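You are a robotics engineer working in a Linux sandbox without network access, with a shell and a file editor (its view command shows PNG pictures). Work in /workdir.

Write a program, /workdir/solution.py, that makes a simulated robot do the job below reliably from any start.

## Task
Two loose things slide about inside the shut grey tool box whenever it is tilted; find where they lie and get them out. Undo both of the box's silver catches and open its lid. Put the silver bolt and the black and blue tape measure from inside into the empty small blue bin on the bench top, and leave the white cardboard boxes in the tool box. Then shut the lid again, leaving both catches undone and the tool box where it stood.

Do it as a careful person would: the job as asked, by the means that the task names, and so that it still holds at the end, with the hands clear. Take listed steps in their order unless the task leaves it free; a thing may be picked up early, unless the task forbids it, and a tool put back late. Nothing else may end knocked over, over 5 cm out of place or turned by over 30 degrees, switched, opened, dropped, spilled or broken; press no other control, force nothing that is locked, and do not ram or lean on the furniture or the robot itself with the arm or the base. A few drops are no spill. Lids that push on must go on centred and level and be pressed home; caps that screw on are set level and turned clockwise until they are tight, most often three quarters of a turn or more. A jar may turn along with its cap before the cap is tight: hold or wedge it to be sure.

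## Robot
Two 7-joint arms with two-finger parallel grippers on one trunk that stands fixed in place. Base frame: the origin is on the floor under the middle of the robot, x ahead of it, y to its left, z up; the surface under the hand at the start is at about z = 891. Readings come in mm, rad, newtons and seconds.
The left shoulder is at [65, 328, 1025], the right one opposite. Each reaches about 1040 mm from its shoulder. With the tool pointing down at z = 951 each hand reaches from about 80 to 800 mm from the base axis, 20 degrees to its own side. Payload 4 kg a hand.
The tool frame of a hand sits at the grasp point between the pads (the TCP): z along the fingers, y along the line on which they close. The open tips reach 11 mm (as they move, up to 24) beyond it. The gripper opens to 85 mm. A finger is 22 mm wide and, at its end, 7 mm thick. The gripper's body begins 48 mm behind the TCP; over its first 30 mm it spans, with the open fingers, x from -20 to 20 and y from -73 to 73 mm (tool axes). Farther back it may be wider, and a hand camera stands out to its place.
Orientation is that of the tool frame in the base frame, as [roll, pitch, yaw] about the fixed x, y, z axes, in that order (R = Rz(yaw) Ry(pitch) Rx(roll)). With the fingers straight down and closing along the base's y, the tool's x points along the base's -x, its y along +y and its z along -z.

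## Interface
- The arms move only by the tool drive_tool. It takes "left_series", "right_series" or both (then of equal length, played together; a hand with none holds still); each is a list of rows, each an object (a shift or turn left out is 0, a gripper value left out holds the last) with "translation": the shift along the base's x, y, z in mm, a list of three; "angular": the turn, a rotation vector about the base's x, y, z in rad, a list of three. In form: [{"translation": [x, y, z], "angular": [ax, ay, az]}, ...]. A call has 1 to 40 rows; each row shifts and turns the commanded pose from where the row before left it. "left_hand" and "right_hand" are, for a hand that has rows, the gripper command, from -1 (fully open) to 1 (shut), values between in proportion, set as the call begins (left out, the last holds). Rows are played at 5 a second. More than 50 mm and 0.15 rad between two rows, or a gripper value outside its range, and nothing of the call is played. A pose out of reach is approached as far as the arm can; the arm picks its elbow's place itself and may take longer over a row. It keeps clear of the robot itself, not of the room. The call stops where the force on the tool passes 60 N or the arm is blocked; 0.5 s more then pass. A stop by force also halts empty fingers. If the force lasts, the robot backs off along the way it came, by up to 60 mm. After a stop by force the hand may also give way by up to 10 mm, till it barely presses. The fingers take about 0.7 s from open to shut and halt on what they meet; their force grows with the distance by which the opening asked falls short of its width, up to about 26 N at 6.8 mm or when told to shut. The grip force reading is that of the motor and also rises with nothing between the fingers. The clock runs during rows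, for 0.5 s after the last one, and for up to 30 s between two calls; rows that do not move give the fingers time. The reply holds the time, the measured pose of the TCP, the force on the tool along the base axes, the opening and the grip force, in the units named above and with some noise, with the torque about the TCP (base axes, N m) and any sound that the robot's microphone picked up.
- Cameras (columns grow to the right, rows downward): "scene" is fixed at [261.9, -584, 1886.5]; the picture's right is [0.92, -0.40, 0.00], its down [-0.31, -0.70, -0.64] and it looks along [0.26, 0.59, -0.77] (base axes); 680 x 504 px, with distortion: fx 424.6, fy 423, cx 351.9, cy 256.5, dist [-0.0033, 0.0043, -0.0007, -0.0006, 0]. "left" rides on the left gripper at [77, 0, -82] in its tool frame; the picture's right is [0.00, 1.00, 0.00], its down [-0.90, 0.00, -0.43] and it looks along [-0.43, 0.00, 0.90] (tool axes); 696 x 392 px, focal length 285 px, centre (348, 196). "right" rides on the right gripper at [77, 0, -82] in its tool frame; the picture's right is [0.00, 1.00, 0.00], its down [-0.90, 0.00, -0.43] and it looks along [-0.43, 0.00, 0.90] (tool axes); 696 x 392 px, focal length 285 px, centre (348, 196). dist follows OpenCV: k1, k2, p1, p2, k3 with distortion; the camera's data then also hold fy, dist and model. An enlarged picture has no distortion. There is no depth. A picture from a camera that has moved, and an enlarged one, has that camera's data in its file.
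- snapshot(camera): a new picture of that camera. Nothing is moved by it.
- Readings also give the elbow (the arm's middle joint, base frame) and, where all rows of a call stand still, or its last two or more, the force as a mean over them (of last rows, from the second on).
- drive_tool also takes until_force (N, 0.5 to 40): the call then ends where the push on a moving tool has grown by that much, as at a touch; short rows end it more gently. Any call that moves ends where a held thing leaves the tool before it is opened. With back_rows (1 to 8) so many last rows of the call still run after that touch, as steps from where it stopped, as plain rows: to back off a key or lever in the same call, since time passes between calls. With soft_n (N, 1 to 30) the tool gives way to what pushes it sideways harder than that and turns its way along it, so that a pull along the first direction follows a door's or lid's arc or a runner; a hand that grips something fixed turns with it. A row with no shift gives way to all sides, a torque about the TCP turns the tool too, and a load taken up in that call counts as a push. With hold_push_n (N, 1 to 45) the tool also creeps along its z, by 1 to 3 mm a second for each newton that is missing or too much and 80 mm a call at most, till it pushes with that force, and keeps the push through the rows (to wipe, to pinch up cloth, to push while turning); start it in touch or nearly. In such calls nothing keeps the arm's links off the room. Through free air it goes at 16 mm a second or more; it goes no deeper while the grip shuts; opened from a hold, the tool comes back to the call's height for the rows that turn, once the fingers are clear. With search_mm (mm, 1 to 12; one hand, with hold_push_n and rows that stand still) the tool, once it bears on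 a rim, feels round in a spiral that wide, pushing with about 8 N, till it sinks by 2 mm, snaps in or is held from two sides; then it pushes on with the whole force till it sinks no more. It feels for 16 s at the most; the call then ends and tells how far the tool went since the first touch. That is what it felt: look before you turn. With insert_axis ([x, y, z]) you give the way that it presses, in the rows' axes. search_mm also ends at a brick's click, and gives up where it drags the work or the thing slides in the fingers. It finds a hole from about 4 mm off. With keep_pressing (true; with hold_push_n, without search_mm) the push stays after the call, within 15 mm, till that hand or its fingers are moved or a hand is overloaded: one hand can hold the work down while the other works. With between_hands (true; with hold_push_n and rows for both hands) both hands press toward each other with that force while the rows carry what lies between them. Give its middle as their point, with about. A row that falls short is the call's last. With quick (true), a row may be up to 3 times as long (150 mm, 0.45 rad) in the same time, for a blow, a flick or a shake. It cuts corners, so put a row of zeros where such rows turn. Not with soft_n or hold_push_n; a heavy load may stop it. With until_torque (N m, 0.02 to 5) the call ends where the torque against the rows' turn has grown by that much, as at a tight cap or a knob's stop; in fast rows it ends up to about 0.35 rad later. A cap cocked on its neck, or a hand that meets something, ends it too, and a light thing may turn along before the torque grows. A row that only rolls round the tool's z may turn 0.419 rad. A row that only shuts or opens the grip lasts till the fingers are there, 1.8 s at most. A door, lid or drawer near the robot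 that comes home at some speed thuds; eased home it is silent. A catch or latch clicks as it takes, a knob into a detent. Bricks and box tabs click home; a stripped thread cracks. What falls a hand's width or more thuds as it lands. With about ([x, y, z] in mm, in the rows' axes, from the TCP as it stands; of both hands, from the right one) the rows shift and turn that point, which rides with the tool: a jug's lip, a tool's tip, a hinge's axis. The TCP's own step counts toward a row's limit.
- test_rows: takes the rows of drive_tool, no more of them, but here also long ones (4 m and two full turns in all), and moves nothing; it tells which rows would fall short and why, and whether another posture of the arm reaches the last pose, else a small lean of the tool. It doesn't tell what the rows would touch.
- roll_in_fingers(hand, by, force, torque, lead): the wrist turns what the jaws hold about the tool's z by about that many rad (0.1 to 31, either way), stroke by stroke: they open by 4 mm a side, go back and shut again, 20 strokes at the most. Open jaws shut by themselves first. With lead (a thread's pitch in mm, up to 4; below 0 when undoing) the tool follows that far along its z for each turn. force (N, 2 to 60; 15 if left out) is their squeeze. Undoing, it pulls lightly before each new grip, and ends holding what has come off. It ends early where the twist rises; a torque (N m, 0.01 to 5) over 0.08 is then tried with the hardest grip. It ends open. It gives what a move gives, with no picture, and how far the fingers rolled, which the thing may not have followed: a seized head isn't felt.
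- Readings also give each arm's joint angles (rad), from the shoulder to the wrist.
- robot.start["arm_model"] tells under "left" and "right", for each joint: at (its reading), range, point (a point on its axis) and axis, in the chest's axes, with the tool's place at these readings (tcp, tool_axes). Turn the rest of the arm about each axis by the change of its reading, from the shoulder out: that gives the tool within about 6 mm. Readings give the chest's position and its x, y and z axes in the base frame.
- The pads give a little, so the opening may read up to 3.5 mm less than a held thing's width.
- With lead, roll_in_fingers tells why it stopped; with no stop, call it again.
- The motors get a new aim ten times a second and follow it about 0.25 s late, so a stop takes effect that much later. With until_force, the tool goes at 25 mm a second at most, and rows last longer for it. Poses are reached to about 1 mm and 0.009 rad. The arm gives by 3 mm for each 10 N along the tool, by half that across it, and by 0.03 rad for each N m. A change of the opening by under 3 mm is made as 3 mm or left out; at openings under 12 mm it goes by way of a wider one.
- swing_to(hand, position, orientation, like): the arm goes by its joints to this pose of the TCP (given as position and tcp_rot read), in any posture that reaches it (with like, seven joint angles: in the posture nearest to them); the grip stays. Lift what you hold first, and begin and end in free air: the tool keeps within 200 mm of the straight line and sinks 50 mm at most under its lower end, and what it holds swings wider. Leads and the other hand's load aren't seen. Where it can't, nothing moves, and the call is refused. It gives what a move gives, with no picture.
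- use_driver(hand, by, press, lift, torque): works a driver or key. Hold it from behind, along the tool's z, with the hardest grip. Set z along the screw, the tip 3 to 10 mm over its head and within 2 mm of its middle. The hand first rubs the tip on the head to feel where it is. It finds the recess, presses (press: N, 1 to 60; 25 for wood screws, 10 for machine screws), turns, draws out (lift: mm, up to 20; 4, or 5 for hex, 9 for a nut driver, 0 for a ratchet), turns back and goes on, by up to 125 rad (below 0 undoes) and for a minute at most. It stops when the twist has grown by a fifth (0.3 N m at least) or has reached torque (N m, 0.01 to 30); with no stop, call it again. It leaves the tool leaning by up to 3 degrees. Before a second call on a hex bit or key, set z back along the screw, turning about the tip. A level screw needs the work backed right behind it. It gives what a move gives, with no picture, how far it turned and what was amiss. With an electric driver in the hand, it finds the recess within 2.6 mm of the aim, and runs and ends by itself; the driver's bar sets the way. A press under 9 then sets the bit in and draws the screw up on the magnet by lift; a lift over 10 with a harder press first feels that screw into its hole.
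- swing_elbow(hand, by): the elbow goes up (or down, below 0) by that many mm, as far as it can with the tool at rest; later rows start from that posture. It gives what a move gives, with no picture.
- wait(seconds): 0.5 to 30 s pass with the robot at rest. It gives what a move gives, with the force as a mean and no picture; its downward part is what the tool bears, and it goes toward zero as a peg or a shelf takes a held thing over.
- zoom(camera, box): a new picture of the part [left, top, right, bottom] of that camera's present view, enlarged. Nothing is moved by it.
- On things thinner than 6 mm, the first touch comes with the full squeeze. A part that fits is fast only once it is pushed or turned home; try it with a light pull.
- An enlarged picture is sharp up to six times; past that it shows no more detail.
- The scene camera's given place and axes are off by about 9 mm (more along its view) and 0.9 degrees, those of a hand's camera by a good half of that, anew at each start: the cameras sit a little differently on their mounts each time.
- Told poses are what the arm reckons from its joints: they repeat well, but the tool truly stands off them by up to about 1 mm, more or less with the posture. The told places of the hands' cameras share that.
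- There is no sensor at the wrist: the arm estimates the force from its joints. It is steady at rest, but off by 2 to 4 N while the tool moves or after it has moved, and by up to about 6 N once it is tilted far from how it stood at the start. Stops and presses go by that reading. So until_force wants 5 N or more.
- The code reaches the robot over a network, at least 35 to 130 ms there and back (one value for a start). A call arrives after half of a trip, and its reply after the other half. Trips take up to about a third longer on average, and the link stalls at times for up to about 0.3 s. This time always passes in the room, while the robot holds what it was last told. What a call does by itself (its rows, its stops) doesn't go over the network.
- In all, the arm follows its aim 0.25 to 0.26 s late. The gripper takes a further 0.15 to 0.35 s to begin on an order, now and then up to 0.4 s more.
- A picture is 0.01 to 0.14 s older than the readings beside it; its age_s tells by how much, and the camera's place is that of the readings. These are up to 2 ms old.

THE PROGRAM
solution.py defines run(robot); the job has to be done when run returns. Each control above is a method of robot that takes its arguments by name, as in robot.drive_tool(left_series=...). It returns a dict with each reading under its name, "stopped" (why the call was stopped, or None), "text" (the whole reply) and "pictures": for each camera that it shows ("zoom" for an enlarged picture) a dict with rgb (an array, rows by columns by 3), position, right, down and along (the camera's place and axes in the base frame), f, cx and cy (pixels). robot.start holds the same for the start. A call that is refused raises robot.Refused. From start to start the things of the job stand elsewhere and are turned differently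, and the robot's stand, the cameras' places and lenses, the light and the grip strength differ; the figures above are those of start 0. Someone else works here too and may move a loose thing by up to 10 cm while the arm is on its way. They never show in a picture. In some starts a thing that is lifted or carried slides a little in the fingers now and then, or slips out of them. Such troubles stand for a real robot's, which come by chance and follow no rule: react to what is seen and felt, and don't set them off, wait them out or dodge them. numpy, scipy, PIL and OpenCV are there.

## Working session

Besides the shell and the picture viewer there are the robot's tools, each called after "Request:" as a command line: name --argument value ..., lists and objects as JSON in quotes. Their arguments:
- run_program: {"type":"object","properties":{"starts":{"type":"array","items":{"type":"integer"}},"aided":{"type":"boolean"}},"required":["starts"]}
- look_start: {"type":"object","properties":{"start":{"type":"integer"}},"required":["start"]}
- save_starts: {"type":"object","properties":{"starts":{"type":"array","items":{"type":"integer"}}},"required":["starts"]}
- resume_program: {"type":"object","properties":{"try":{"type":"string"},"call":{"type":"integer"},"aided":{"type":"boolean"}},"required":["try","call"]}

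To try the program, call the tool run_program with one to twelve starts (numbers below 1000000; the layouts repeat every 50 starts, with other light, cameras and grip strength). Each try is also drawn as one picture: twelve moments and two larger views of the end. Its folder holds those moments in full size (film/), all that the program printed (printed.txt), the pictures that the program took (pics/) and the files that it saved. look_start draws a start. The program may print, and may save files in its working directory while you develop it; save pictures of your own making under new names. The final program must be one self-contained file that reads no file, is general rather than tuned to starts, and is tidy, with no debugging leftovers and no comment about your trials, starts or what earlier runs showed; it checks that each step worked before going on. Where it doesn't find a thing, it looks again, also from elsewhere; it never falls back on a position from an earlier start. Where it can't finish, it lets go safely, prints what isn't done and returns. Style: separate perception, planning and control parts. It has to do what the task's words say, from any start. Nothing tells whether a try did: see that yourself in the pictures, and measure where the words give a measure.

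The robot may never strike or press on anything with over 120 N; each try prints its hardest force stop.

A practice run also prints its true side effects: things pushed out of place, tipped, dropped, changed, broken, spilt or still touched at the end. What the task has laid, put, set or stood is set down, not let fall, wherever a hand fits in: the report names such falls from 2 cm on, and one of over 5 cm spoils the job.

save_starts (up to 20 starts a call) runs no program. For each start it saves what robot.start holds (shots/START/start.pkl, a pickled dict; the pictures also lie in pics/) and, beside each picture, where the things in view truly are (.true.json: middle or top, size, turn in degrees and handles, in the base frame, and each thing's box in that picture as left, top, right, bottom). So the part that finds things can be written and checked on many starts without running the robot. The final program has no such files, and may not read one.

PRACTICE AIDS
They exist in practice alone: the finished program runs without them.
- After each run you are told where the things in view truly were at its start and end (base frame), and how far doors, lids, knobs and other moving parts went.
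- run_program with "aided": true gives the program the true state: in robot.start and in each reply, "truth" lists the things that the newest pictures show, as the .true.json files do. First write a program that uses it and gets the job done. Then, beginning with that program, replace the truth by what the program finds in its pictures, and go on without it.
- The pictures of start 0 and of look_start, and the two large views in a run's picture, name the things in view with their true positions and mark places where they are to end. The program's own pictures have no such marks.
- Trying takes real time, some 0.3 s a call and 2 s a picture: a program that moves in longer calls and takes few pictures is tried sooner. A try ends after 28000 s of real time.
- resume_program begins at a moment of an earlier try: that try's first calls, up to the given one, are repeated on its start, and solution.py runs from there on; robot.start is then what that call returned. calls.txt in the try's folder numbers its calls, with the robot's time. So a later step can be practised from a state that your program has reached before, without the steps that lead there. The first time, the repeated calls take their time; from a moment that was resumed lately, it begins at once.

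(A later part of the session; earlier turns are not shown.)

```bash
cd /workdir && ls && wc -l src/*.py && cat src/a_geometry.py
```

```text
dev
m.png
m0.png
m1.png
old
pics
runs
shots
solution.py
src
start0
summ.py
  324 src/a_geometry.py
  577 src/b_perception.py
  497 src/c_planning.py
  504 src/d_control.py
 1902 total
"""Empty the bolt and the tape measure from the tool box into the small blue bin.

The file has four parts: geometry (frames and the shapes of the things), perception (pictures
to poses), planning (poses to paths) and control (paths to calls of the robot, and the job).
Lengths are in mm and angles in degrees, unless a name says otherwise. Poses are 4 x 4 matrices.
"""
import itertools
from collections import Counter
from contextlib import suppress
from dataclasses import dataclass, field, replace
from functools import partial
from typing import Callable

import cv2
import numpy as np
from scipy import optimize
from scipy.spatial.transform import Rotation


# ======================================================================================
# Geometry
# ======================================================================================

X, Y, Z = np.eye(3)


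def shift(x=0.0, y=0.0, z=0.0):
    pose = np.eye(4)
    pose[:3, 3] = x, y, z
    return pose


def spin(rotation_vector):
    pose = np.eye(4)
    pose[:3, :3] = cv2.Rodrigues(np.asarray(rotation_vector, float))[0]
    return pose


def turn(axis, angle):
    return spin(axis * np.radians(angle))


def planar(x, y, heading, z=0.0):
    return shift(x, y, z) @ turn(Z, heading)


def about(point, rotation):
    """The given rotation, made about a point."""
    return shift(*point) @ rotation @ shift(*-np.asarray(point))


def inverse(pose):
    return np.linalg.inv(pose)


def apply(pose, points):
    return np.asarray(points, float) @ pose[:3, :3].T + pose[:3, 3]


def place_of(pose):
    return pose[:3, 3]


def heading_of(pose):
    return np.degrees(np.arctan2(pose[1, 0], pose[0, 0]))


def unit(vector):
    return vector / np.linalg.norm(vector, axis=-1, keepdims=True)


def step_between(a, b):
    """The shift and the rotation vector (rad), in base axes, that lead from pose a to pose b."""
    return place_of(b) - place_of(a), Rotation.from_matrix(b[:3, :3] @ a[:3, :3].T).as_rotvec()


def apart(a, b):
    """The distance and the angle between two poses."""
    move, rotation = step_between(a, b)
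    return np.linalg.norm(move), np.degrees(np.linalg.norm(rotation))


def is_near(a, b, distance, angle):
    return np.all(np.less(apart(a, b), (distance, angle)))


def subdivide(poses, step, angle):
    """The poses after the first one, with enough poses in between to keep the steps small."""
    path = []
    for a, b in zip(poses, poses[1:]):
        move, rotation = step_between(a, b)
        count = int(np.ceil(max(1.0, *np.divide(apart(a, b), (step, angle))) - 1e-6))
        for part in np.arange(1, count + 1) / count:
            path.append(shift(*move * part) @ about(place_of(a), spin(rotation * part)) @ a)
    return path


@dataclass
class Block:
    """A cuboid: the pose of its middle and its half sizes."""
    pose: np.ndarray
    half: np.ndarray

    @classmethod
    def spanning(cls, frame, xs, ys, zs):
        spans = np.array([xs, ys, zs], float)
        return cls(frame @ shift(*spans.mean(axis=1)), np.ptp(spans, axis=1) / 2)

    def corners(self):
        return apply(self.pose, self.half * list(itertools.product((-1, 1), repeat=3)))

    def spheres(self):
        """The lower half of the block as spheres: their centres and their radii."""
        grid = np.array(list(itertools.product((-1, -0.5, 0, 0.5, 1), (-1, 0, 1), (-1, 0))))
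        return apply(self.pose, grid * (self.half - 6)), np.full(len(grid), 6.0)

    def distance(self, points):
        """Signed distance of the points from the surface."""
        excess = np.abs((points - place_of(self.pose)) @ self.pose[:3, :3]) - self.half
        outside = np.linalg.norm(np.maximum(excess, 0), axis=-1)
        return outside + np.minimum(excess.max(axis=-1), 0)

    def hides(self, eye, points, margin):
        """Whether the block, grown by the margin, lies between the eye and each of the points."""
        enters, leaves = 0.0, 1.0
        for axis, half in zip(self.pose[:3, :3].T, self.half + margin):
            start, slope = (eye - place_of(self.pose)) @ axis, points @ axis - eye @ axis + 1e-9
            middle, reach = -start / slope, half / np.abs(slope)
            enters, leaves = np.maximum(enters, middle - reach), np.minimum(leaves, middle + reach)
        return enters < leaves


BENCH_TOP = 891.0


@dataclass
class ToolBox:
    """The tool box. Its frame is under its middle, on the bench: x to the hinge, y to the left."""
    frame: np.ndarray
    lid_angle: float = 0.0

    DEPTH, WIDTH = 105.0, 200.0          # half sizes
    FLOOR, RIM, TOP = 4.0, 124.0, 174.0
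    WALL = 3.0
    HINGE = (107.0, 0.0, 124.0)
    HANDLE = ((-9.0, 9.0), (-71.0, 71.0), (194.0, 208.0))
    TAB_WIDTH, TAB_GRIP = 70.0, (-119.0, 0.0, 132.0)
    AJAR, LID_OPEN, LID_STOP = 8.0, 99.0, 105.0
    CATCH_SIDES = {"left": 110.0, "right": -110.0}
    CATCH_WIDTH, CATCH_PIVOT, CATCH_GRIP = 36.0, (-106.0, 0.0, 94.0), (-118.5, 0.0, 140.0)
    CATCH_PLATE = ((-120.0, -117.0), (-18.0, 18.0), (89.0, 147.0))
    CATCH_OPEN = 78.0
    APRON = 185.0                        # how far the work place reaches in front of the box

    def lid_frame(self, angle):
        """The frame of the box, as the lid has carried it along."""
        return self.frame @ about(self.HINGE, turn(Y, angle))

    def catch_frame(self, side, angle):
        swing = about(self.CATCH_PIVOT, turn(Y, -angle))
        return self.frame @ shift(y=self.CATCH_SIDES[side]) @ swing

    def walls(self):
        depth, width, height = self.DEPTH, self.WIDTH, (0, self.RIM)
        return [Block.spanning(self.frame, *spans, height) for s in (-1, 1) for spans in (
            ((s * depth, s * (depth - self.WALL)), (-width, width)),
            ((-depth, depth), (s * width, s * (width - self.WALL))))]

    def lid(self):
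        frame = self.lid_frame(self.lid_angle)
        outline = (-self.DEPTH, self.DEPTH), (-self.WIDTH, self.WIDTH)
        return [Block.spanning(frame, *outline, (self.RIM, self.TOP)),
                Block.spanning(frame, *self.HANDLE)]

    def blocks(self):
        """The room that the box takes, with all the room in which its catches swing."""
        catches = [Block.spanning(self.catch_frame(side, 0), (-160, -105), (-18, 18), (80, 145))
                   for side in self.CATCH_SIDES]
        return self.walls() + self.lid() + catches

    def floor(self):
        return self.frame @ shift(z=self.FLOOR), self.DEPTH - 10, self.WIDTH - 10

    def off_limits(self):
        """A slab that covers all that is in front of the work place."""
        return Block.spanning(self.frame, (-1000, -self.DEPTH - self.APRON), (-1500, 1500), (0, 10))

    def holds(self, point):
        x, y, _ = np.abs(apply(inverse(self.frame), point))
        return x < self.DEPTH and y < self.WIDTH


@dataclass
class Bin:
    """The small blue bin. Its frame is under its middle, on the bench, with y along it."""
    frame: np.ndarray

    DEPTH, WIDTH = 100.0, 150.0          # half sizes of the rim
    HEIGHT, FLOOR = 150.0, 4.0
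    LIP, COLLAR, TAPER = 13.0, 40.0, 4.8

    def blocks(self):
        """The four sloping walls, and the collar that stands out from each of them."""
        blocks = []
        for heading in (0, 90, 180, 270):
            out, along = (self.WIDTH, self.DEPTH) if heading % 180 else (self.DEPTH, self.WIDTH)
            frame = self.frame @ turn(Z, heading) @ shift(out, 0, self.HEIGHT) @ turn(Y, self.TAPER)
            wall = along - 1.5 * self.LIP
            blocks += [Block.spanning(frame, (-self.LIP, 0), (-along, along), (-self.COLLAR, 0)),
                       Block.spanning(frame, (-self.LIP, 4 - self.LIP), (-wall, wall), (-self.HEIGHT, 0))]
        return blocks

    def holds(self, point):
        x, y, z = np.abs(apply(inverse(self.frame), point))
        inset = self.LIP + max(0.0, self.HEIGHT - z) * np.tan(np.radians(self.TAPER))
        return x < self.DEPTH - inset and y < self.WIDTH - inset


class Crate(Bin):
    """The large blue bin, which is only in the way."""

    DEPTH, WIDTH, HEIGHT = 200.0, 300.0, 320.0
    LIP, COLLAR = 20.0, 60.0


BOLT, TAPE = "bolt", "tape measure"
BOLT_LYING = np.array([29.0, 9.5, 8.5])
BOLT_UPRIGHT = np.array([8.5, 8.5, 29.0])
BOLT_SHANK, BOLT_HEAD = 10.0, -25.0          # the shank's width, and where the head is along it
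TAPE_UPRIGHT = np.array([36.0, 16.0, 33.5])
TAPE_FLAT = np.array([36.0, 33.5, 16.0])
CARTON_HALF = np.array([36.0, 56.0, 26.0])


@dataclass
class World:
    """What is known of the work place. Loose things are blocks, kept under their names.
    Misses are the poses in which a hand has tried in vain to get hold of them, and the looks
    that did not show them are counted."""
    box: ToolBox = None
    bin: Bin = None
    crate: Crate = None
    catches: dict = field(default_factory=dict)
    cartons: list = field(default_factory=list)
    things: dict = field(default_factory=dict)
    misses: list = field(default_factory=list)
    vain_looks: Counter = field(default_factory=Counter)

    def fixtures(self):
        return [block for part in (self.box, self.bin, self.crate) if part for block in part.blocks()]

    def obstacles(self, but=None):
        return self.fixtures() + self.cartons + [b for name, b in self.things.items() if name != but]

    def screens(self, name):
        """The blocks behind which the thing of that name is not looked for."""
        return self.obstacles(but=name) + [self.box.off_limits()]

    def ground(self, point):
        """The height of the surface under the point."""
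        for vessel in (self.box, self.bin):
            if vessel and vessel.holds(point):
                return BENCH_TOP + vessel.FLOOR
        return BENCH_TOP

    def is_untried(self, pose):
        return not any(is_near(pose, miss, 15, 25) for miss in self.misses)

    def area_around(self, point, half):
        return shift(point[0], point[1], self.ground(point)), half, half

    def move_vessel(self, which, found):
        """Takes the box or the bin as it was found; what lay in it has gone along."""
        before = getattr(self, which)
        for block in self.cartons + list(self.things.values()):
            if before.holds(place_of(block.pose)) and apart(before.frame, found.frame)[0] > 8:
                block.pose = found.frame @ inverse(before.frame) @ block.pose
        setattr(self, which, found)


FULL_GAP = 85.0
PAD_HALF_WIDTH = 11.0
CAMERA_PLACE = np.array([77.0, 0.0, -82.0])


def tip_length(gap):
    """How far the finger tips reach beyond the TCP: they swing forward as they shut."""
    return np.sqrt(57.15 ** 2 - (gap / 2 - 5.5) ** 2) - 32.6


def pointing(heading, pitch, lean=0.0):
    """A tool that points down, its camera toward the heading; pitch lifts the fingers that way."""
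    return turn(Z, heading) @ turn(X, lean) @ turn(Y, -pitch) @ turn(X, 180)


def hand_spheres(gap):
    """The hand as spheres in the tool frame: their centres and their radii."""
    g, tip = gap / 2, tip_length(gap)
    knuckle = np.interp(gap, (10, 45, 85), (57, 61, 63)), np.interp(gap, (10, 45, 85), (-66, -73, -88))
    rods = [((0, -22, -70), (0, 22, -70), 20),               # palm
            ((0, 0, -110), (0, 0, -270), 42),                # wrist
            ((0, -15, -310), (0, 15, -310), 50),
            ((80, 0, -98), (72, 0, -104), 21),               # camera
            ((58, -33, -155), (58, 33, -155), 18),
            ((-45, 0, -100), (-45, 0, -106), 21)]            # plug
    for s, t in itertools.product((-1, 1), repeat=2):
        rods += [((7.5 * t, s * (g + 3.5), tip - 3.5), (7.5 * t, s * (g + 3.5), tip - 38), 3.5),
                 ((2.5 * t, s * (g + 3.5), tip - 3.5), (2.5 * t, s * (g + 3.5), tip - 8), 3.5),
                 ((4 * t, s * (g + 8), tip - 13), (4 * t, s * (g + 8), tip - 40), 6.5),
                 ((10 * t, s * (g + 9), tip - 47), (7 * t, s * (g + 24), tip - 50), 9),
                 ((7 * t, s * (g + 24), tip - 50), (7 * t, s * knuckle[0], knuckle[1]), 8),
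                 ((12 * t, s * (g + 8), tip - 47), (12 * t, 13 * s, -78), 8)]
    centres, radii = [], []
    for a, b, radius in rods:
        count = int(np.linalg.norm(np.subtract(a, b)) / (1.4 * radius)) + 2
        centres.append(np.linspace(a, b, count))
        radii += [radius] * count
    return np.concatenate(centres), np.array(radii, float)


def hand_hulls(gap):
    """The hand as convex bodies, each a set of points in the tool frame, with some room to spare."""
    ball = unit(np.array([way for way in itertools.product((-1, 0, 1), repeat=3) if any(way)]))
    return [centre + (radius + 3) * ball for centre, radius in zip(*hand_spheres(gap))]
```

```bash
cd /workdir && cat src/b_perception.py
```

```text
# ======================================================================================
# Perception: cameras and pictures
# ======================================================================================

class Camera:
    """What is particular to a hand's camera: the gains that take out its colour cast, and how
    far it sits off its told place, as a shift and a rotation vector (rad) about the pads."""

    PADS = (0.0, 35.0, 105.0)

    def __init__(self, picture, tool):
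        self.tool = inverse(told_pose(picture)) @ tool
        colours = np.float32(picture["rgb"]).reshape(-1, 3) + 1
        tints = colours / colours.mean(axis=1, keepdims=True)
        greys = tints[(np.ptp(tints, axis=1) < 0.35) & (np.abs(colours[:, 1] - 140) < 90)]
        self.gains = 1 / np.median(greys, axis=0) if len(greys) else np.ones(3, np.float32)
        self.error = np.zeros(6)

    def correction(self):
        return about(self.PADS, spin(self.error[3:])) @ shift(*self.error[:3])


class View:
    """A picture with its camera. The hulls (in the tool frame) are what stands in its way."""

    BEHIND = -9000                           # the pixel given to a point behind the camera

    def __init__(self, picture, camera, hulls=()):
        self.rgb = cv2.GaussianBlur(np.float32(picture["rgb"]) * camera.gains, (0, 0), 0.7)
        self.tones = tone_of(self.rgb)
        self.lens = np.array([[picture["f"], 0, picture["cx"] - 0.5],
                              [0, picture["f"], picture["cy"] - 0.5], [0, 0, 1]])
        self.camera, self.told = camera, told_pose(picture)
        self.tool = self.told @ camera.tool
        self.free = np.pad(np.ones(np.subtract(self.rgb.shape[:2], 6), np.float32), 3)
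        for pixels in (self.project(apply(self.tool, hull)) for hull in hulls):
            if pixels.min() > self.BEHIND:
                cv2.fillConvexPoly(self.free, cv2.convexHull(pixels.astype(np.int32)), 0)

    def pose(self):
        return self.told @ self.camera.correction()

    def project(self, points):
        rays = apply(inverse(self.pose()), points) @ self.lens.T
        return np.where(rays[..., 2:] > 5, rays[..., :2] / np.maximum(rays[..., 2:], 5), self.BEHIND)


def told_pose(picture):
    pose = shift(*picture["position"])
    pose[:3, :3] = np.transpose([picture[axis] for axis in ("right", "down", "along")])
    return pose


def tone_of(rgb):
    return np.log(rgb / 25 + 1)


def sample(image, pixels):
    """The values of an image at an array of pixels; zero outside of it."""
    values = cv2.remap(image, np.float32(pixels.reshape(len(pixels), -1, 2)), None, cv2.INTER_LINEAR)
    return values.reshape(pixels.shape[:-1] + image.shape[2:])


# ======================================================================================
# Perception: searching level planes for the things
# ======================================================================================

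class Plane:
    """A level grid over a rectangle and a border, onto which pictures are laid flat."""

    def __init__(self, frame, depth, width, border, step):
        x, y = np.mgrid[-depth - border:depth + border:step, -width - border:width + border:step]
        self.frame, self.step = frame, step
        self.points = apply(frame, np.dstack([x, y, 0 * x]))
        self.allowed = within(x, y, depth, width)

    def layer(self, views, height, feature, blocks=()):
        """A feature of what lies that high over each cell: its mean in the views that show it."""
        points, total, count = self.points + height * Z, 0, 0
        for view in views:
            pixels = view.project(points)
            free = sample(view.free, pixels)
            for block in blocks:
                free[block.hides(place_of(view.pose()), points, margin=3.0)] = 0
            seen = cv2.erode(free, np.ones((5, 5))) > 0.99
            total, count = total + feature(sample(view.rgb, pixels)) * seen, count + seen
        return total / np.maximum(count, 1)

    def search(self, pattern, radius, headings, combine=sum):
        """The pose and the score of the best match. For the coordinates of a window that is
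        turned to a heading, the pattern gives pairs of a layer and the weights to lay on it."""
        cells = int(radius / self.step)
        u, v = np.mgrid[-cells:cells + 1, -cells:cells + 1] * self.step
        best, best_score = None, -np.inf
        for heading in headings:
            window = (u + 1j * v) * np.exp(-1j * np.radians(heading))
            scores = combine([cv2.filter2D(np.float32(layer), -1, np.float32(weights),
                                           borderType=cv2.BORDER_CONSTANT)
                              for layer, weights in pattern(window.real, window.imag, heading)])
            _, score, _, (j, i) = cv2.minMaxLoc(np.where(self.allowed, scores, -9))
            if score > best_score:
                x, y, z = self.points[i, j]
                best, best_score = planar(x, y, heading_of(self.frame) + heading, z), score
        return best, best_score


def within(x, y, depth, width):
    return (np.abs(x) <= depth) & (np.abs(y) <= width)


def mean_of(mask):
    return mask / mask.sum()


def ramp(values, low, high):
    return np.clip((values - low) / (high - low), 0, 1)


def jointly(scores):
    """A mean of scores that is low wherever any of them is."""
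    return np.prod(np.maximum(scores, 0.01), axis=0) ** (1 / len(scores))


def grown(layer, cells):
    """The layer with its high parts grown by so many cells, or shrunk if that is below zero."""
    return (cv2.dilate if cells > 0 else cv2.erode)(layer, None, iterations=abs(cells))


def brightness(rgb):
    return rgb.max(axis=2)


def warmth(rgb):
    return (rgb[..., 0] - rgb[..., 2]) / (rgb[..., 2] + 25)


def blue(rgb):
    return ramp(warmth(rgb), -0.15, -0.3)


def darkness(rgb):
    """How much darker each cell is than those around it."""
    tone = tone_of(brightness(rgb))
    return ramp(cv2.morphologyEx(tone, cv2.MORPH_BLACKHAT, np.ones((17, 17))), 0.15, 0.5)


def fine_detail(rgb):
    """How much lighter or darker than its surroundings each cell is, for narrow things only."""
    tone = np.uint8(np.clip(100 * tone_of(rgb[..., 0]), 0, 255))
    return np.tanh((np.float32(tone) - cv2.medianBlur(tone, 21)) / 20)


def marks(rgb):
    return ramp(np.abs(fine_detail(rgb)), 0.15, 0.7)


def gleams(rgb):
    """How much lighter each cell is than those around it."""
    return ramp(cv2.morphologyEx(tone_of(rgb[..., 0]), cv2.MORPH_TOPHAT, np.ones((9, 9))), 0.1, 0.7)


def ridges(rgb):
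    """How much each cell stands out, lighter or darker, from those just before and after it."""
    tone, along = cv2.blur(tone_of(rgb[..., 0]), (1, 3)), np.ones((13, 1))
    return cv2.morphologyEx(tone, cv2.MORPH_CLOSE, along) - cv2.morphologyEx(tone, cv2.MORPH_OPEN, along)


def slopes_of(rgb):
    """The slope of each colour's tone, as complex numbers."""
    along_x, along_y = np.gradient(tone_of(rgb), axis=(0, 1))
    return along_x + 1j * along_y


def lines(rgb):
    """Edges as complex numbers: twice the angle of the normal, and a strength of up to one."""
    squares = slopes_of(rgb) ** 2
    return squares.mean(axis=2) / (np.abs(squares).mean(axis=2) + 0.04 ** 2)


def facing(layer, heading):
    """Of a layer of lines: plus where their normal has that heading, minus where it is across."""
    return (layer * np.exp(-2j * np.radians(heading))).real


def dark_spots(rgb):
    """A layer whose sum over a shape tells how much of its outline is sharp and darker inside."""
    slope = slopes_of(rgb)[..., 1:].mean(axis=2)
    slope *= np.abs(slope) / (np.abs(slope) ** 2 + 0.04 ** 2)
    return np.gradient(slope.real, axis=0) + np.gradient(slope.imag, axis=1)


def rim_weights(x, y, depth, width):
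    """Weights for lines that face along x, which give one on the rim of a rectangle."""
    sides = ramp(np.abs(np.abs(x) - depth), 7, 0) * (np.abs(y) < width - 10)
    ends = ramp(np.abs(np.abs(y) - width), 7, 0) * (np.abs(x) < depth - 10)
    return (mean_of(sides) - mean_of(ends)) / 2


def search_box(views, plane, lid_angle):
    """Where the views look most like the tool box: its outline and, if it is shut, its plain
    grey top with the black handle. Its front is the side toward the robot."""
    is_shut = lid_angle < ToolBox.AJAR
    edges, blues = (plane.layer(views, ToolBox.TOP if is_shut else ToolBox.RIM, feature)
                    for feature in (lines, blue))
    dark = plane.layer(views, np.mean(ToolBox.HANDLE[2]), darkness)

    def pattern(x, y, heading):
        top = within(x, y, ToolBox.DEPTH - 15, ToolBox.WIDTH - 15) & ~within(x, y, 45, 105)
        return [(facing(edges, heading), rim_weights(x, y, ToolBox.DEPTH, ToolBox.WIDTH)),
                (dark * is_shut, 0.5 * mean_of(within(x, y, 10, 70))),
                (blues + np.abs(edges) * is_shut, -mean_of(top))]

    frame, _ = plane.search(pattern, 240, range(0, 180, 3))
    return ToolBox(frame @ turn(Z, 180 * (frame[:2, 0] @ frame[:2, 3] < 0)), lid_angle)


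def search_bin(views, plane, kind):
    """Where the views look most like the open top of a blue bin of that kind."""
    edges, blues = (plane.layer(views, kind.HEIGHT, feature) for feature in (lines, blue))
    borders = plane.layer(views, kind.HEIGHT, lambda rgb: lines(60 * blue(rgb)[..., None]))
    depth, width, lip = kind.DEPTH, kind.WIDTH, kind.LIP

    def pattern(x, y, heading):
        top = within(x, y, depth, width)
        return [(facing(edges + borders, heading), 0.5 * rim_weights(x, y, depth, width)),
                (facing(edges, heading), 0.5 * rim_weights(x, y, depth - lip, width - lip)),
                (blues, mean_of(top) - 0.5 * mean_of(within(x, y, depth + 30, width + 30) & ~top))]

    return kind(plane.search(pattern, np.hypot(depth, width) + 45, range(-90, 90, 3))[0])


def search_for(kind, views, plane, lid_angle=0.0):
    return search_box(views, plane, lid_angle) if kind is ToolBox else search_bin(views, plane, kind)


def find_cartons(view, box):
    """The cardboard boxes in the open tool box, by the coloured band along their white tops."""
    depth, width, height = CARTON_HALF
    plane = Plane(box.frame @ shift(z=box.FLOOR + height), box.DEPTH - 25, box.WIDTH - 25, 45, 2.0)
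    bands = plane.layer([view], height, lambda rgb: blue(rgb[..., ::-1]))
    light = plane.layer([view], height, lambda rgb: tone_of(rgb[..., 0]))
    light = ramp(light - np.median(light), 0.0, 0.3)
    edges = plane.layer([view], height, lines)

    def pattern(x, y, heading):
        top = within(x, y, depth, width)
        band = top & (x > depth - 19)
        return [(bands, mean_of(band) - mean_of(top & ~band)),
                (light, mean_of(top) - mean_of(within(x, y, depth + 8, width + 8) & ~top)),
                (facing(edges, heading), 0.3 * rim_weights(x, y, depth, width))]

    cartons = []
    while True:
        pose, score = plane.search(pattern, 80, range(0, 360, 5))
        if score < 0.9:
            return cartons
        cartons.append(Block(pose, CARTON_HALF))
        plane.allowed &= cartons[-1].distance(plane.points) > depth - 8


def tape_hulls(half):
    """Points on the hull of the tape measure's case, and on those of the discs on its faces."""
    angles = np.linspace(0, np.pi, 11)
    arch = np.c_[np.cos(angles), 0 * angles, np.sin(angles)]
    profile = np.r_[arch * (36, 0, 39.5) - 6 * Z, [(-36, 0, -33.5), (36, 0, -33.5)]]
    disc = 27 * np.r_[arch, -arch]
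    hulls = np.r_[profile - 13.5 * Y, profile + 13.5 * Y], disc - 16 * Y, disc + 16 * Y
    return [apply(turn(X, 90 * (half[2] < half[1])), hull) for hull in hulls]


def find_tape(view, area, blocks, strictness=1.0):
    """The tape measure, upright or flat, or None. It has a sharp outline, a case that is darker
    and warmer in hue than the ground, and a blue disc on each face."""
    plane, level, eye = Plane(*area, 55, 2.0), 30.0, place_of(view.pose())
    light, warm, blues = (plane.layer([view], level, feature, blocks)
                          for feature in (brightness, warmth, blue))
    seen = light > 0
    if not seen.any():
        return None
    dark = ramp(light / np.percentile(light[seen], 70), 0.9, 0.6) * (1 - blues) * seen
    black = dark * (0.3 + 0.7 * ramp(warm - np.median(warm[seen]), 0.01, 0.06))
    spots, near_blue = plane.layer([view], level, dark_spots), grown(blues, 2)

    def pattern(x, _, heading):
        def silhouette(hull):
            cast = eye + (hull - eye) * (near[2] + level - eye[2]) / (hull - eye)[:, 2:]
            cells = ((cast - near) @ plane.frame[:3, :3])[:, 1::-1] / plane.step + len(x) // 2
            return cv2.convexHull(np.int32(np.round(16 * cells)))

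        stance = planar(*near[:2], heading_of(plane.frame) + heading, near[2] + half[2])
        hulls = [apply(stance, hull) for hull in tape_hulls(half)]
        contours = [silhouette(np.concatenate(hulls)),
                    silhouette(min(hulls[1:], key=lambda hull: np.linalg.norm(hull - eye)))]
        whole, disc = (cv2.fillConvexPoly(0 * x, contour, 1, shift=4) for contour in contours)
        case = whole - disc
        return [(spots, whole * 16 / cv2.arcLength(contours[0], True)),
                (black, mean_of(case + 3 * grown(case, -1)) - 0.7 * mean_of(grown(whole, 6) - whole)),
                (near_blue, mean_of(disc - grown(disc, -2)))]

    best, best_score = None, 0.4 * strictness
    for half, step in ((TAPE_UPRIGHT, 3), (TAPE_FLAT, 6)):
        near = np.r_[eye[:2], plane.frame[2, 3]]
        for _ in range(2):
            rough, _ = plane.search(pattern, 90, step * np.arange(0, 60, 4), jointly)
            near = place_of(rough)
        headings = heading_of(inverse(plane.frame) @ rough) + step * np.arange(-3, 4)
        pose, score = plane.search(pattern, 90, headings, jointly)
        note("tape", round(score, 2), place_of(pose).round())
        if score > best_score:
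            best, best_score = Block(shift(z=half[2]) @ pose, half), score
    return best


def by_its_head(view, pose, blocks):
    """The pose of the bolt, shifted and reversed as need be to put its head where the view shows it."""
    plane = Plane(pose, 50, 18, 0, 1.0)
    layer = plane.layer([view], 12, ridges, blocks)
    x, y = np.arange(-50, 50), np.abs(np.arange(-18, 18))
    scores = np.convolve(layer @ (mean_of(y <= 7) - mean_of(y >= 12)), np.ones(3), "same")
    head = x[np.argmax(np.where(np.abs(np.abs(x) + BOLT_HEAD) <= 12, scores, -np.inf))]
    return pose @ planar(head, 0, 180 * (head > 0)) @ shift(-BOLT_HEAD)


def find_lying_bolt(view, area, blocks, strictness=1.0):
    """The bolt on its side, or None. It is a gleam between darker flanks, which ends both ways."""
    plane, length = Plane(*area, 45, 1.25), BOLT_LYING[0]
    detail = plane.layer([view], 7, fine_detail, blocks)
    marked = plane.layer([view], 7, lambda rgb: marks(rgb) - 0.2, blocks)

    def pattern(x, y, _):
        gleam, body = within(x, y, length - 1, 2.5), within(x, y, length, 6.5)
        beyond = within(x, y, length + 22, 6.5) & ~within(x, y, length + 3, 6.5)
        beside = within(x, y, length, 22) & ~within(x, y, length, 12)
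        return [(detail, 0.5 * (mean_of(gleam) - mean_of(body & ~within(x, y, length, 3.5)))),
                (marked, mean_of(body) - 0.7 * mean_of(beyond) - 0.7 * mean_of(beside))]

    pose, score = plane.search(pattern, length + 24, range(0, 180, 3))
    note("bolt", round(score, 2), place_of(pose).round())
    if score < 0.76 * strictness:
        return None
    return Block(shift(z=BOLT_LYING[2]) @ by_its_head(view, pose, blocks), BOLT_LYING)


def find_upright_bolt(view, area, blocks, strictness=1.0):
    """The bolt on its head, or None. It is a lone mark at each height, with a gleam on top."""
    plane = Plane(*area, 45, 1.25)
    head, shank = (plane.layer([view], height, marks, blocks) for height in (5, 35))
    tip = plane.layer([view], 56, gleams, blocks)

    def pattern(x, y, _):
        def spot(radius, inner, outer, weight=1.0):
            r = np.hypot(x, y)
            return mean_of(r < radius) - weight * mean_of((r > inner) & (r < outer))

        return [(head, spot(9, 14, 28)), (shank, spot(5, 14, 28)), (tip, spot(2.5, 5.5, 12, 1.5))]

    pose, score = plane.search(pattern, 30, [0], jointly)
    note("upright", round(score, 2), place_of(pose).round())
    return Block(shift(z=BOLT_UPRIGHT[2]) @ pose, BOLT_UPRIGHT) if score > 0.68 * strictness else None


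def find_thing(view, world, name, area):
    """The loose thing of that name, or None. The area is a frame on the ground and half sizes.
    The head of a half hidden bolt passes for an upright one, so that comes after many looks."""
    blocks = world.screens(name)
    if name == TAPE:
        return find_tape(view, area, blocks)
    bolt = find_lying_bolt(view, area, blocks)
    return bolt if bolt or world.vain_looks[name] < 7 else find_upright_bolt(view, area, blocks)


def is_still_there(view, world, name):
    """Whether the view shows a good part of the thing so near its last place that the same grasp
    will do."""
    before = world.things[name]
    find_bolt = find_upright_bolt if before.half is BOLT_UPRIGHT else find_lying_bolt
    area = before.pose @ shift(z=-before.half[2]), 20, 40
    found = (find_bolt if name == BOLT else find_tape)(view, area, world.screens(name), strictness=0.7)
    return found and abs(place_of(inverse(before.pose) @ found.pose)[1]) < 7


# ======================================================================================
# Perception: laying the edges of a model on those in the pictures
# ======================================================================================

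NARROW, WIDE = (6, 3), (16, 8, 4)            # pixels searched beside an edge, round by round


def strokes(a, b, spare=0.0, length=16.0):
    """A straight edge as short strokes (pairs of points), sparing some length at both ends."""
    a, b = np.array([a, b], float)
    a, b = a + spare * unit(b - a), b - spare * unit(b - a)
    points = np.linspace(a, b, int(np.linalg.norm(b - a) / length) + 2)
    return np.stack([points[:-1], points[1:]], axis=1)


def outline(depth, width, z, spare, sides=4):
    """The strokes around a level rectangle. The side toward x is the last one."""
    corners = [(s * depth, t * width, z) for s, t in ((1, -1), (-1, -1), (-1, 1), (1, 1), (1, -1))]
    return np.concatenate([strokes(a, b, spare) for a, b in zip(corners[:sides], corners[1:])])


class EdgeMatch:
    """For each stroke of a model, the edge that a view shows within some pixels of it."""

    def __init__(self, view, edges, reach):
        ends = view.project(edges)
        self.normals = unit((ends[:, 1] - ends[:, 0]) @ [[0, 1], [-1, 0]] + 1e-9)
        across = np.arange(-reach - 2, reach + 2.1, 0.5)
        along = np.linspace(ends[:, 0], ends[:, 1], 9, axis=1)
        pixels = along[:, None] + across[:, None, None] * self.normals[:, None, None]
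        profiles = sample(view.tones, pixels).mean(axis=2)
        slopes = np.sqrt(((profiles[:, 4:] - profiles[:, :-4]) ** 2).mean(axis=2))
        before, here, after = slopes[:, :-2], slopes[:, 1:-1], slopes[:, 2:]
        bend = np.minimum(before - 2 * here + after, -1e-9)
        offsets = across[3:-3] + np.clip(0.25 * (before - after) / bend, -0.25, 0.25)
        weights = here ** 2 / (here ** 2 + 0.03 ** 2) * (here >= np.maximum(before, after))
        merit = weights * here ** 0.25 * np.exp(-0.5 * (offsets / reach) ** 2)
        best = np.arange(len(ends)), merit.argmax(axis=1)
        self.seen = sample(view.free, pixels).min(axis=(1, 2)) > 0.99
        self.offsets, self.weights = offsets[best], weights[best] * self.seen
        self.pixels = ends.mean(axis=1) + self.offsets[:, None] * self.normals

    def misfit(self, view, edges):
        gaps = (view.project(edges).mean(axis=1) - self.pixels) * self.normals
        return gaps.sum(axis=1) * self.weights


def fit_edges(sketch, spread, reaches):
    """The values, each about as near to zero as its spread says, for which the sketched edges
    (pairs of a view and strokes) lie on those in the pictures. The reaches narrow the search."""
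    values = np.zeros(len(spread))
    for reach in reaches:
        matches = [EdgeMatch(view, edges, reach) for view, edges in sketch(values)]

        def misfit(trial):
            gaps = np.concatenate([m.misfit(*pair) for m, pair in zip(matches, sketch(trial))])
            return np.r_[gaps / (1 + (6 * gaps / reach) ** 2) ** 0.4, 2 * trial / spread]

        values = optimize.least_squares(misfit, values, x_scale=spread, max_nfev=15).x
    return values


def support(sketched, least):
    """The share of the strokes in sight, of at least so many, that the pictures bear out."""
    matches = [EdgeMatch(view, edges, 3) for view, edges in sketched]
    found = sum(m.weights[np.abs(m.offsets) < 2.5].sum() for m in matches)
    return found / max(least, sum(m.seen.sum() for m in matches))


def pad_edges(gap, beyond=0.0):
    """The edges of the pads that stand out against what is behind them, or lines beyond these."""
    side, tip = -PAD_HALF_WIDTH - 0.7 - beyond, tip_length(gap) + 0.4
    return np.concatenate([edge for y in np.multiply((-1, 1), gap / 2 + 0.7 - beyond) for edge in (
        strokes((side, y, tip - 30), (side, y, tip - 6), length=6),
        strokes((-7, y, tip + beyond), (7, y, tip + beyond), length=4))])


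def calibrate(camera, pictures, gap):
    """Finds where a camera sits from where its pictures show the dark pads; tells if it could."""
    views = [View(picture, camera) for picture in pictures]
    lightest = np.max([view.tones.mean(axis=2) for view in views], axis=0)
    offsets = np.stack(np.mgrid[-16:16:0.8, -16:16:0.8, -32:32:1.4], axis=-1)

    def lightness(beyond):
        points = apply(camera.tool, pad_edges(gap, beyond).mean(axis=1))
        rays = (points - offsets[..., None, :]) @ views[0].lens.T
        return sample(lightest, np.concatenate(rays[..., :2] / rays[..., 2:])).mean(axis=-1)

    rough = offsets.reshape(-1, 3)[np.argmax(lightness(0.7) + lightness(2.0) - 2 * lightness(-0.7))]

    def sketch(offset):
        camera.error = np.r_[rough + offset, 0, 0, 0]
        return [(view, apply(view.tool, pad_edges(gap))) for view in views]

    sketched = sketch(fit_edges(sketch, (12, 12, 12), NARROW))
    note("mount", rough, camera.error[:3].round(1), [round(support([pair], 1), 2) for pair in sketched])
    return max(support([pair], len(pair[1])) for pair in sketched) > 0.6


def edges_of(part, lid_turn=0.0):
    """The straight edges by which the tool box or a bin is told in a picture. Those along the
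    open hinge are left out: they lie too close together to be told apart."""
    if not isinstance(part, ToolBox):
        return apply(part.frame, np.concatenate([
            outline(part.DEPTH - inset, part.WIDTH - inset, part.HEIGHT - 0.7, 1.5 * part.LIP)
            for inset in (0.3, part.LIP)]))
    depth, width, lid_frame = part.DEPTH - 1, part.WIDTH, part.lid_frame(part.lid_angle + lid_turn)
    if part.lid_angle < part.AJAR:
        return apply(lid_frame, outline(depth, width, part.TOP, 4))
    lid = [strokes((-depth, y, part.RIM), (-depth, y, part.TOP), 3, 8) for y in (-width, width)]
    if part.lid_angle < 60:
        return apply(lid_frame, np.concatenate(lid + [outline(depth, width, part.TOP, 4)]))
    lid += [outline(depth, width - 2, part.RIM, 15, sides=3),
            strokes((-depth, -width, part.TOP), (-depth, width, part.TOP), 4)]
    mouth = outline(depth - part.WALL, width - 1 - part.WALL, part.RIM, 15, sides=3)
    return np.concatenate([apply(lid_frame, np.concatenate(lid)), apply(part.frame, mouth)])


def fit(part, views, reaches, lid_play=0.01, tuned=None):
    """The tool box or bin, moved till its edges lie on those in the views, and their support.
    The lid may turn by about its play; a camera that is given is corrected along the way."""
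    seat = tuned and tuned.error.copy()
    spread = (15, 15, 4, lid_play) + (3 * (1.5,) + 3 * (0.012,) if tuned else ())

    def moved(values):
        return replace(part, frame=part.frame @ planar(*values[:3]))

    def sketch(values):
        if tuned:
            tuned.error = seat + values[4:]
        edges = edges_of(moved(values), values[3])
        return [(view, edges) for view in views]

    best = fit_edges(sketch, spread, reaches)
    fitted = moved(best)
    if isinstance(part, ToolBox):
        fitted.lid_angle = max(0.0, part.lid_angle + best[3])
    return fitted, support(sketch(best), 15)


def survey_for(kind, views):
    """The tool box or a bin, wherever it is within reach, if the views show it well; or None."""
    plane = Plane(shift(650, 0, BENCH_TOP), 650, 850, 150, 5.0)
    part, _ = fit(search_for(kind, views, plane), views, WIDE)
    edges = edges_of(part)
    share = max(support([(view, edges)], 0.8 * len(edges)) for view in views)
    note("survey", kind.__name__, round(share, 2), place_of(part.frame).round(), round(heading_of(part.frame)))
    return part if share > 0.66 else None


def track(part, view, lid_play=0.01, roaming=False, least=0.55):
    """The tool box or the small bin as the view shows it at its last place, or, if it is roaming,
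    anywhere near there. None if less than the least share of its edges is borne out."""
    def guesses():
        yield part, NARROW
        yield part, WIDE
        if roaming:
            plane = Plane(part.frame, 160, 160, 250, 5.0)
            yield search_for(type(part), [view], plane, getattr(part, "lid_angle", 0.0)), WIDE

    best = None
    for guess, reaches in guesses():
        fitted, share = fit(guess, [view], reaches, lid_play)
        note("track", type(part).__name__, round(share, 2), place_of(fitted.frame)[:2].round(1), round(heading_of(fitted.frame), 1), round(getattr(fitted, "lid_angle", 0), 1))
        if share > least:
            best, least = fitted, share + 0.08
        if share > 0.8:
            break
    return best


def track_lid(box, view):
    """The tool box with its lid at whichever angle the view shows it; or None. A lid that has
    tipped over backward rests at its stop."""
    def merit(guess):
        match = EdgeMatch(view, edges_of(guess), 6)
        return (match.weights * (1 - np.abs(match.offsets) / 10) - 0.3)[match.seen].sum()

    best = max((replace(box, lid_angle=angle) for angle in np.arange(0, box.LID_STOP + 2, 0.75)), key=merit)
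    if best.lid_angle > box.LID_OPEN:
        return track(replace(box, lid_angle=box.LID_STOP), view)
    return track(best, view, lid_play=3.0)


def catch_angle(box, side, view):
    """How far the view shows a catch to stand out from the box; zero if it does not."""
    (face, _), (left, right), (_, end) = box.CATCH_PLATE
    edges = np.concatenate([strokes((face, left, end), (face, right, end), 2, 4)] +
                           [strokes((face, y, end - 25), (face, y, end), 1, 6) for y in (left, right)])
    angles = np.arange(36, 82, 2)
    shares = [support([(view, apply(box.catch_frame(side, angle), edges))], len(edges))
              for angle in angles]
    note("catch", np.round(shares, 1))
    return angles[shares >= np.maximum(0.76, max(shares) - 0.2)].max(initial=0)
```

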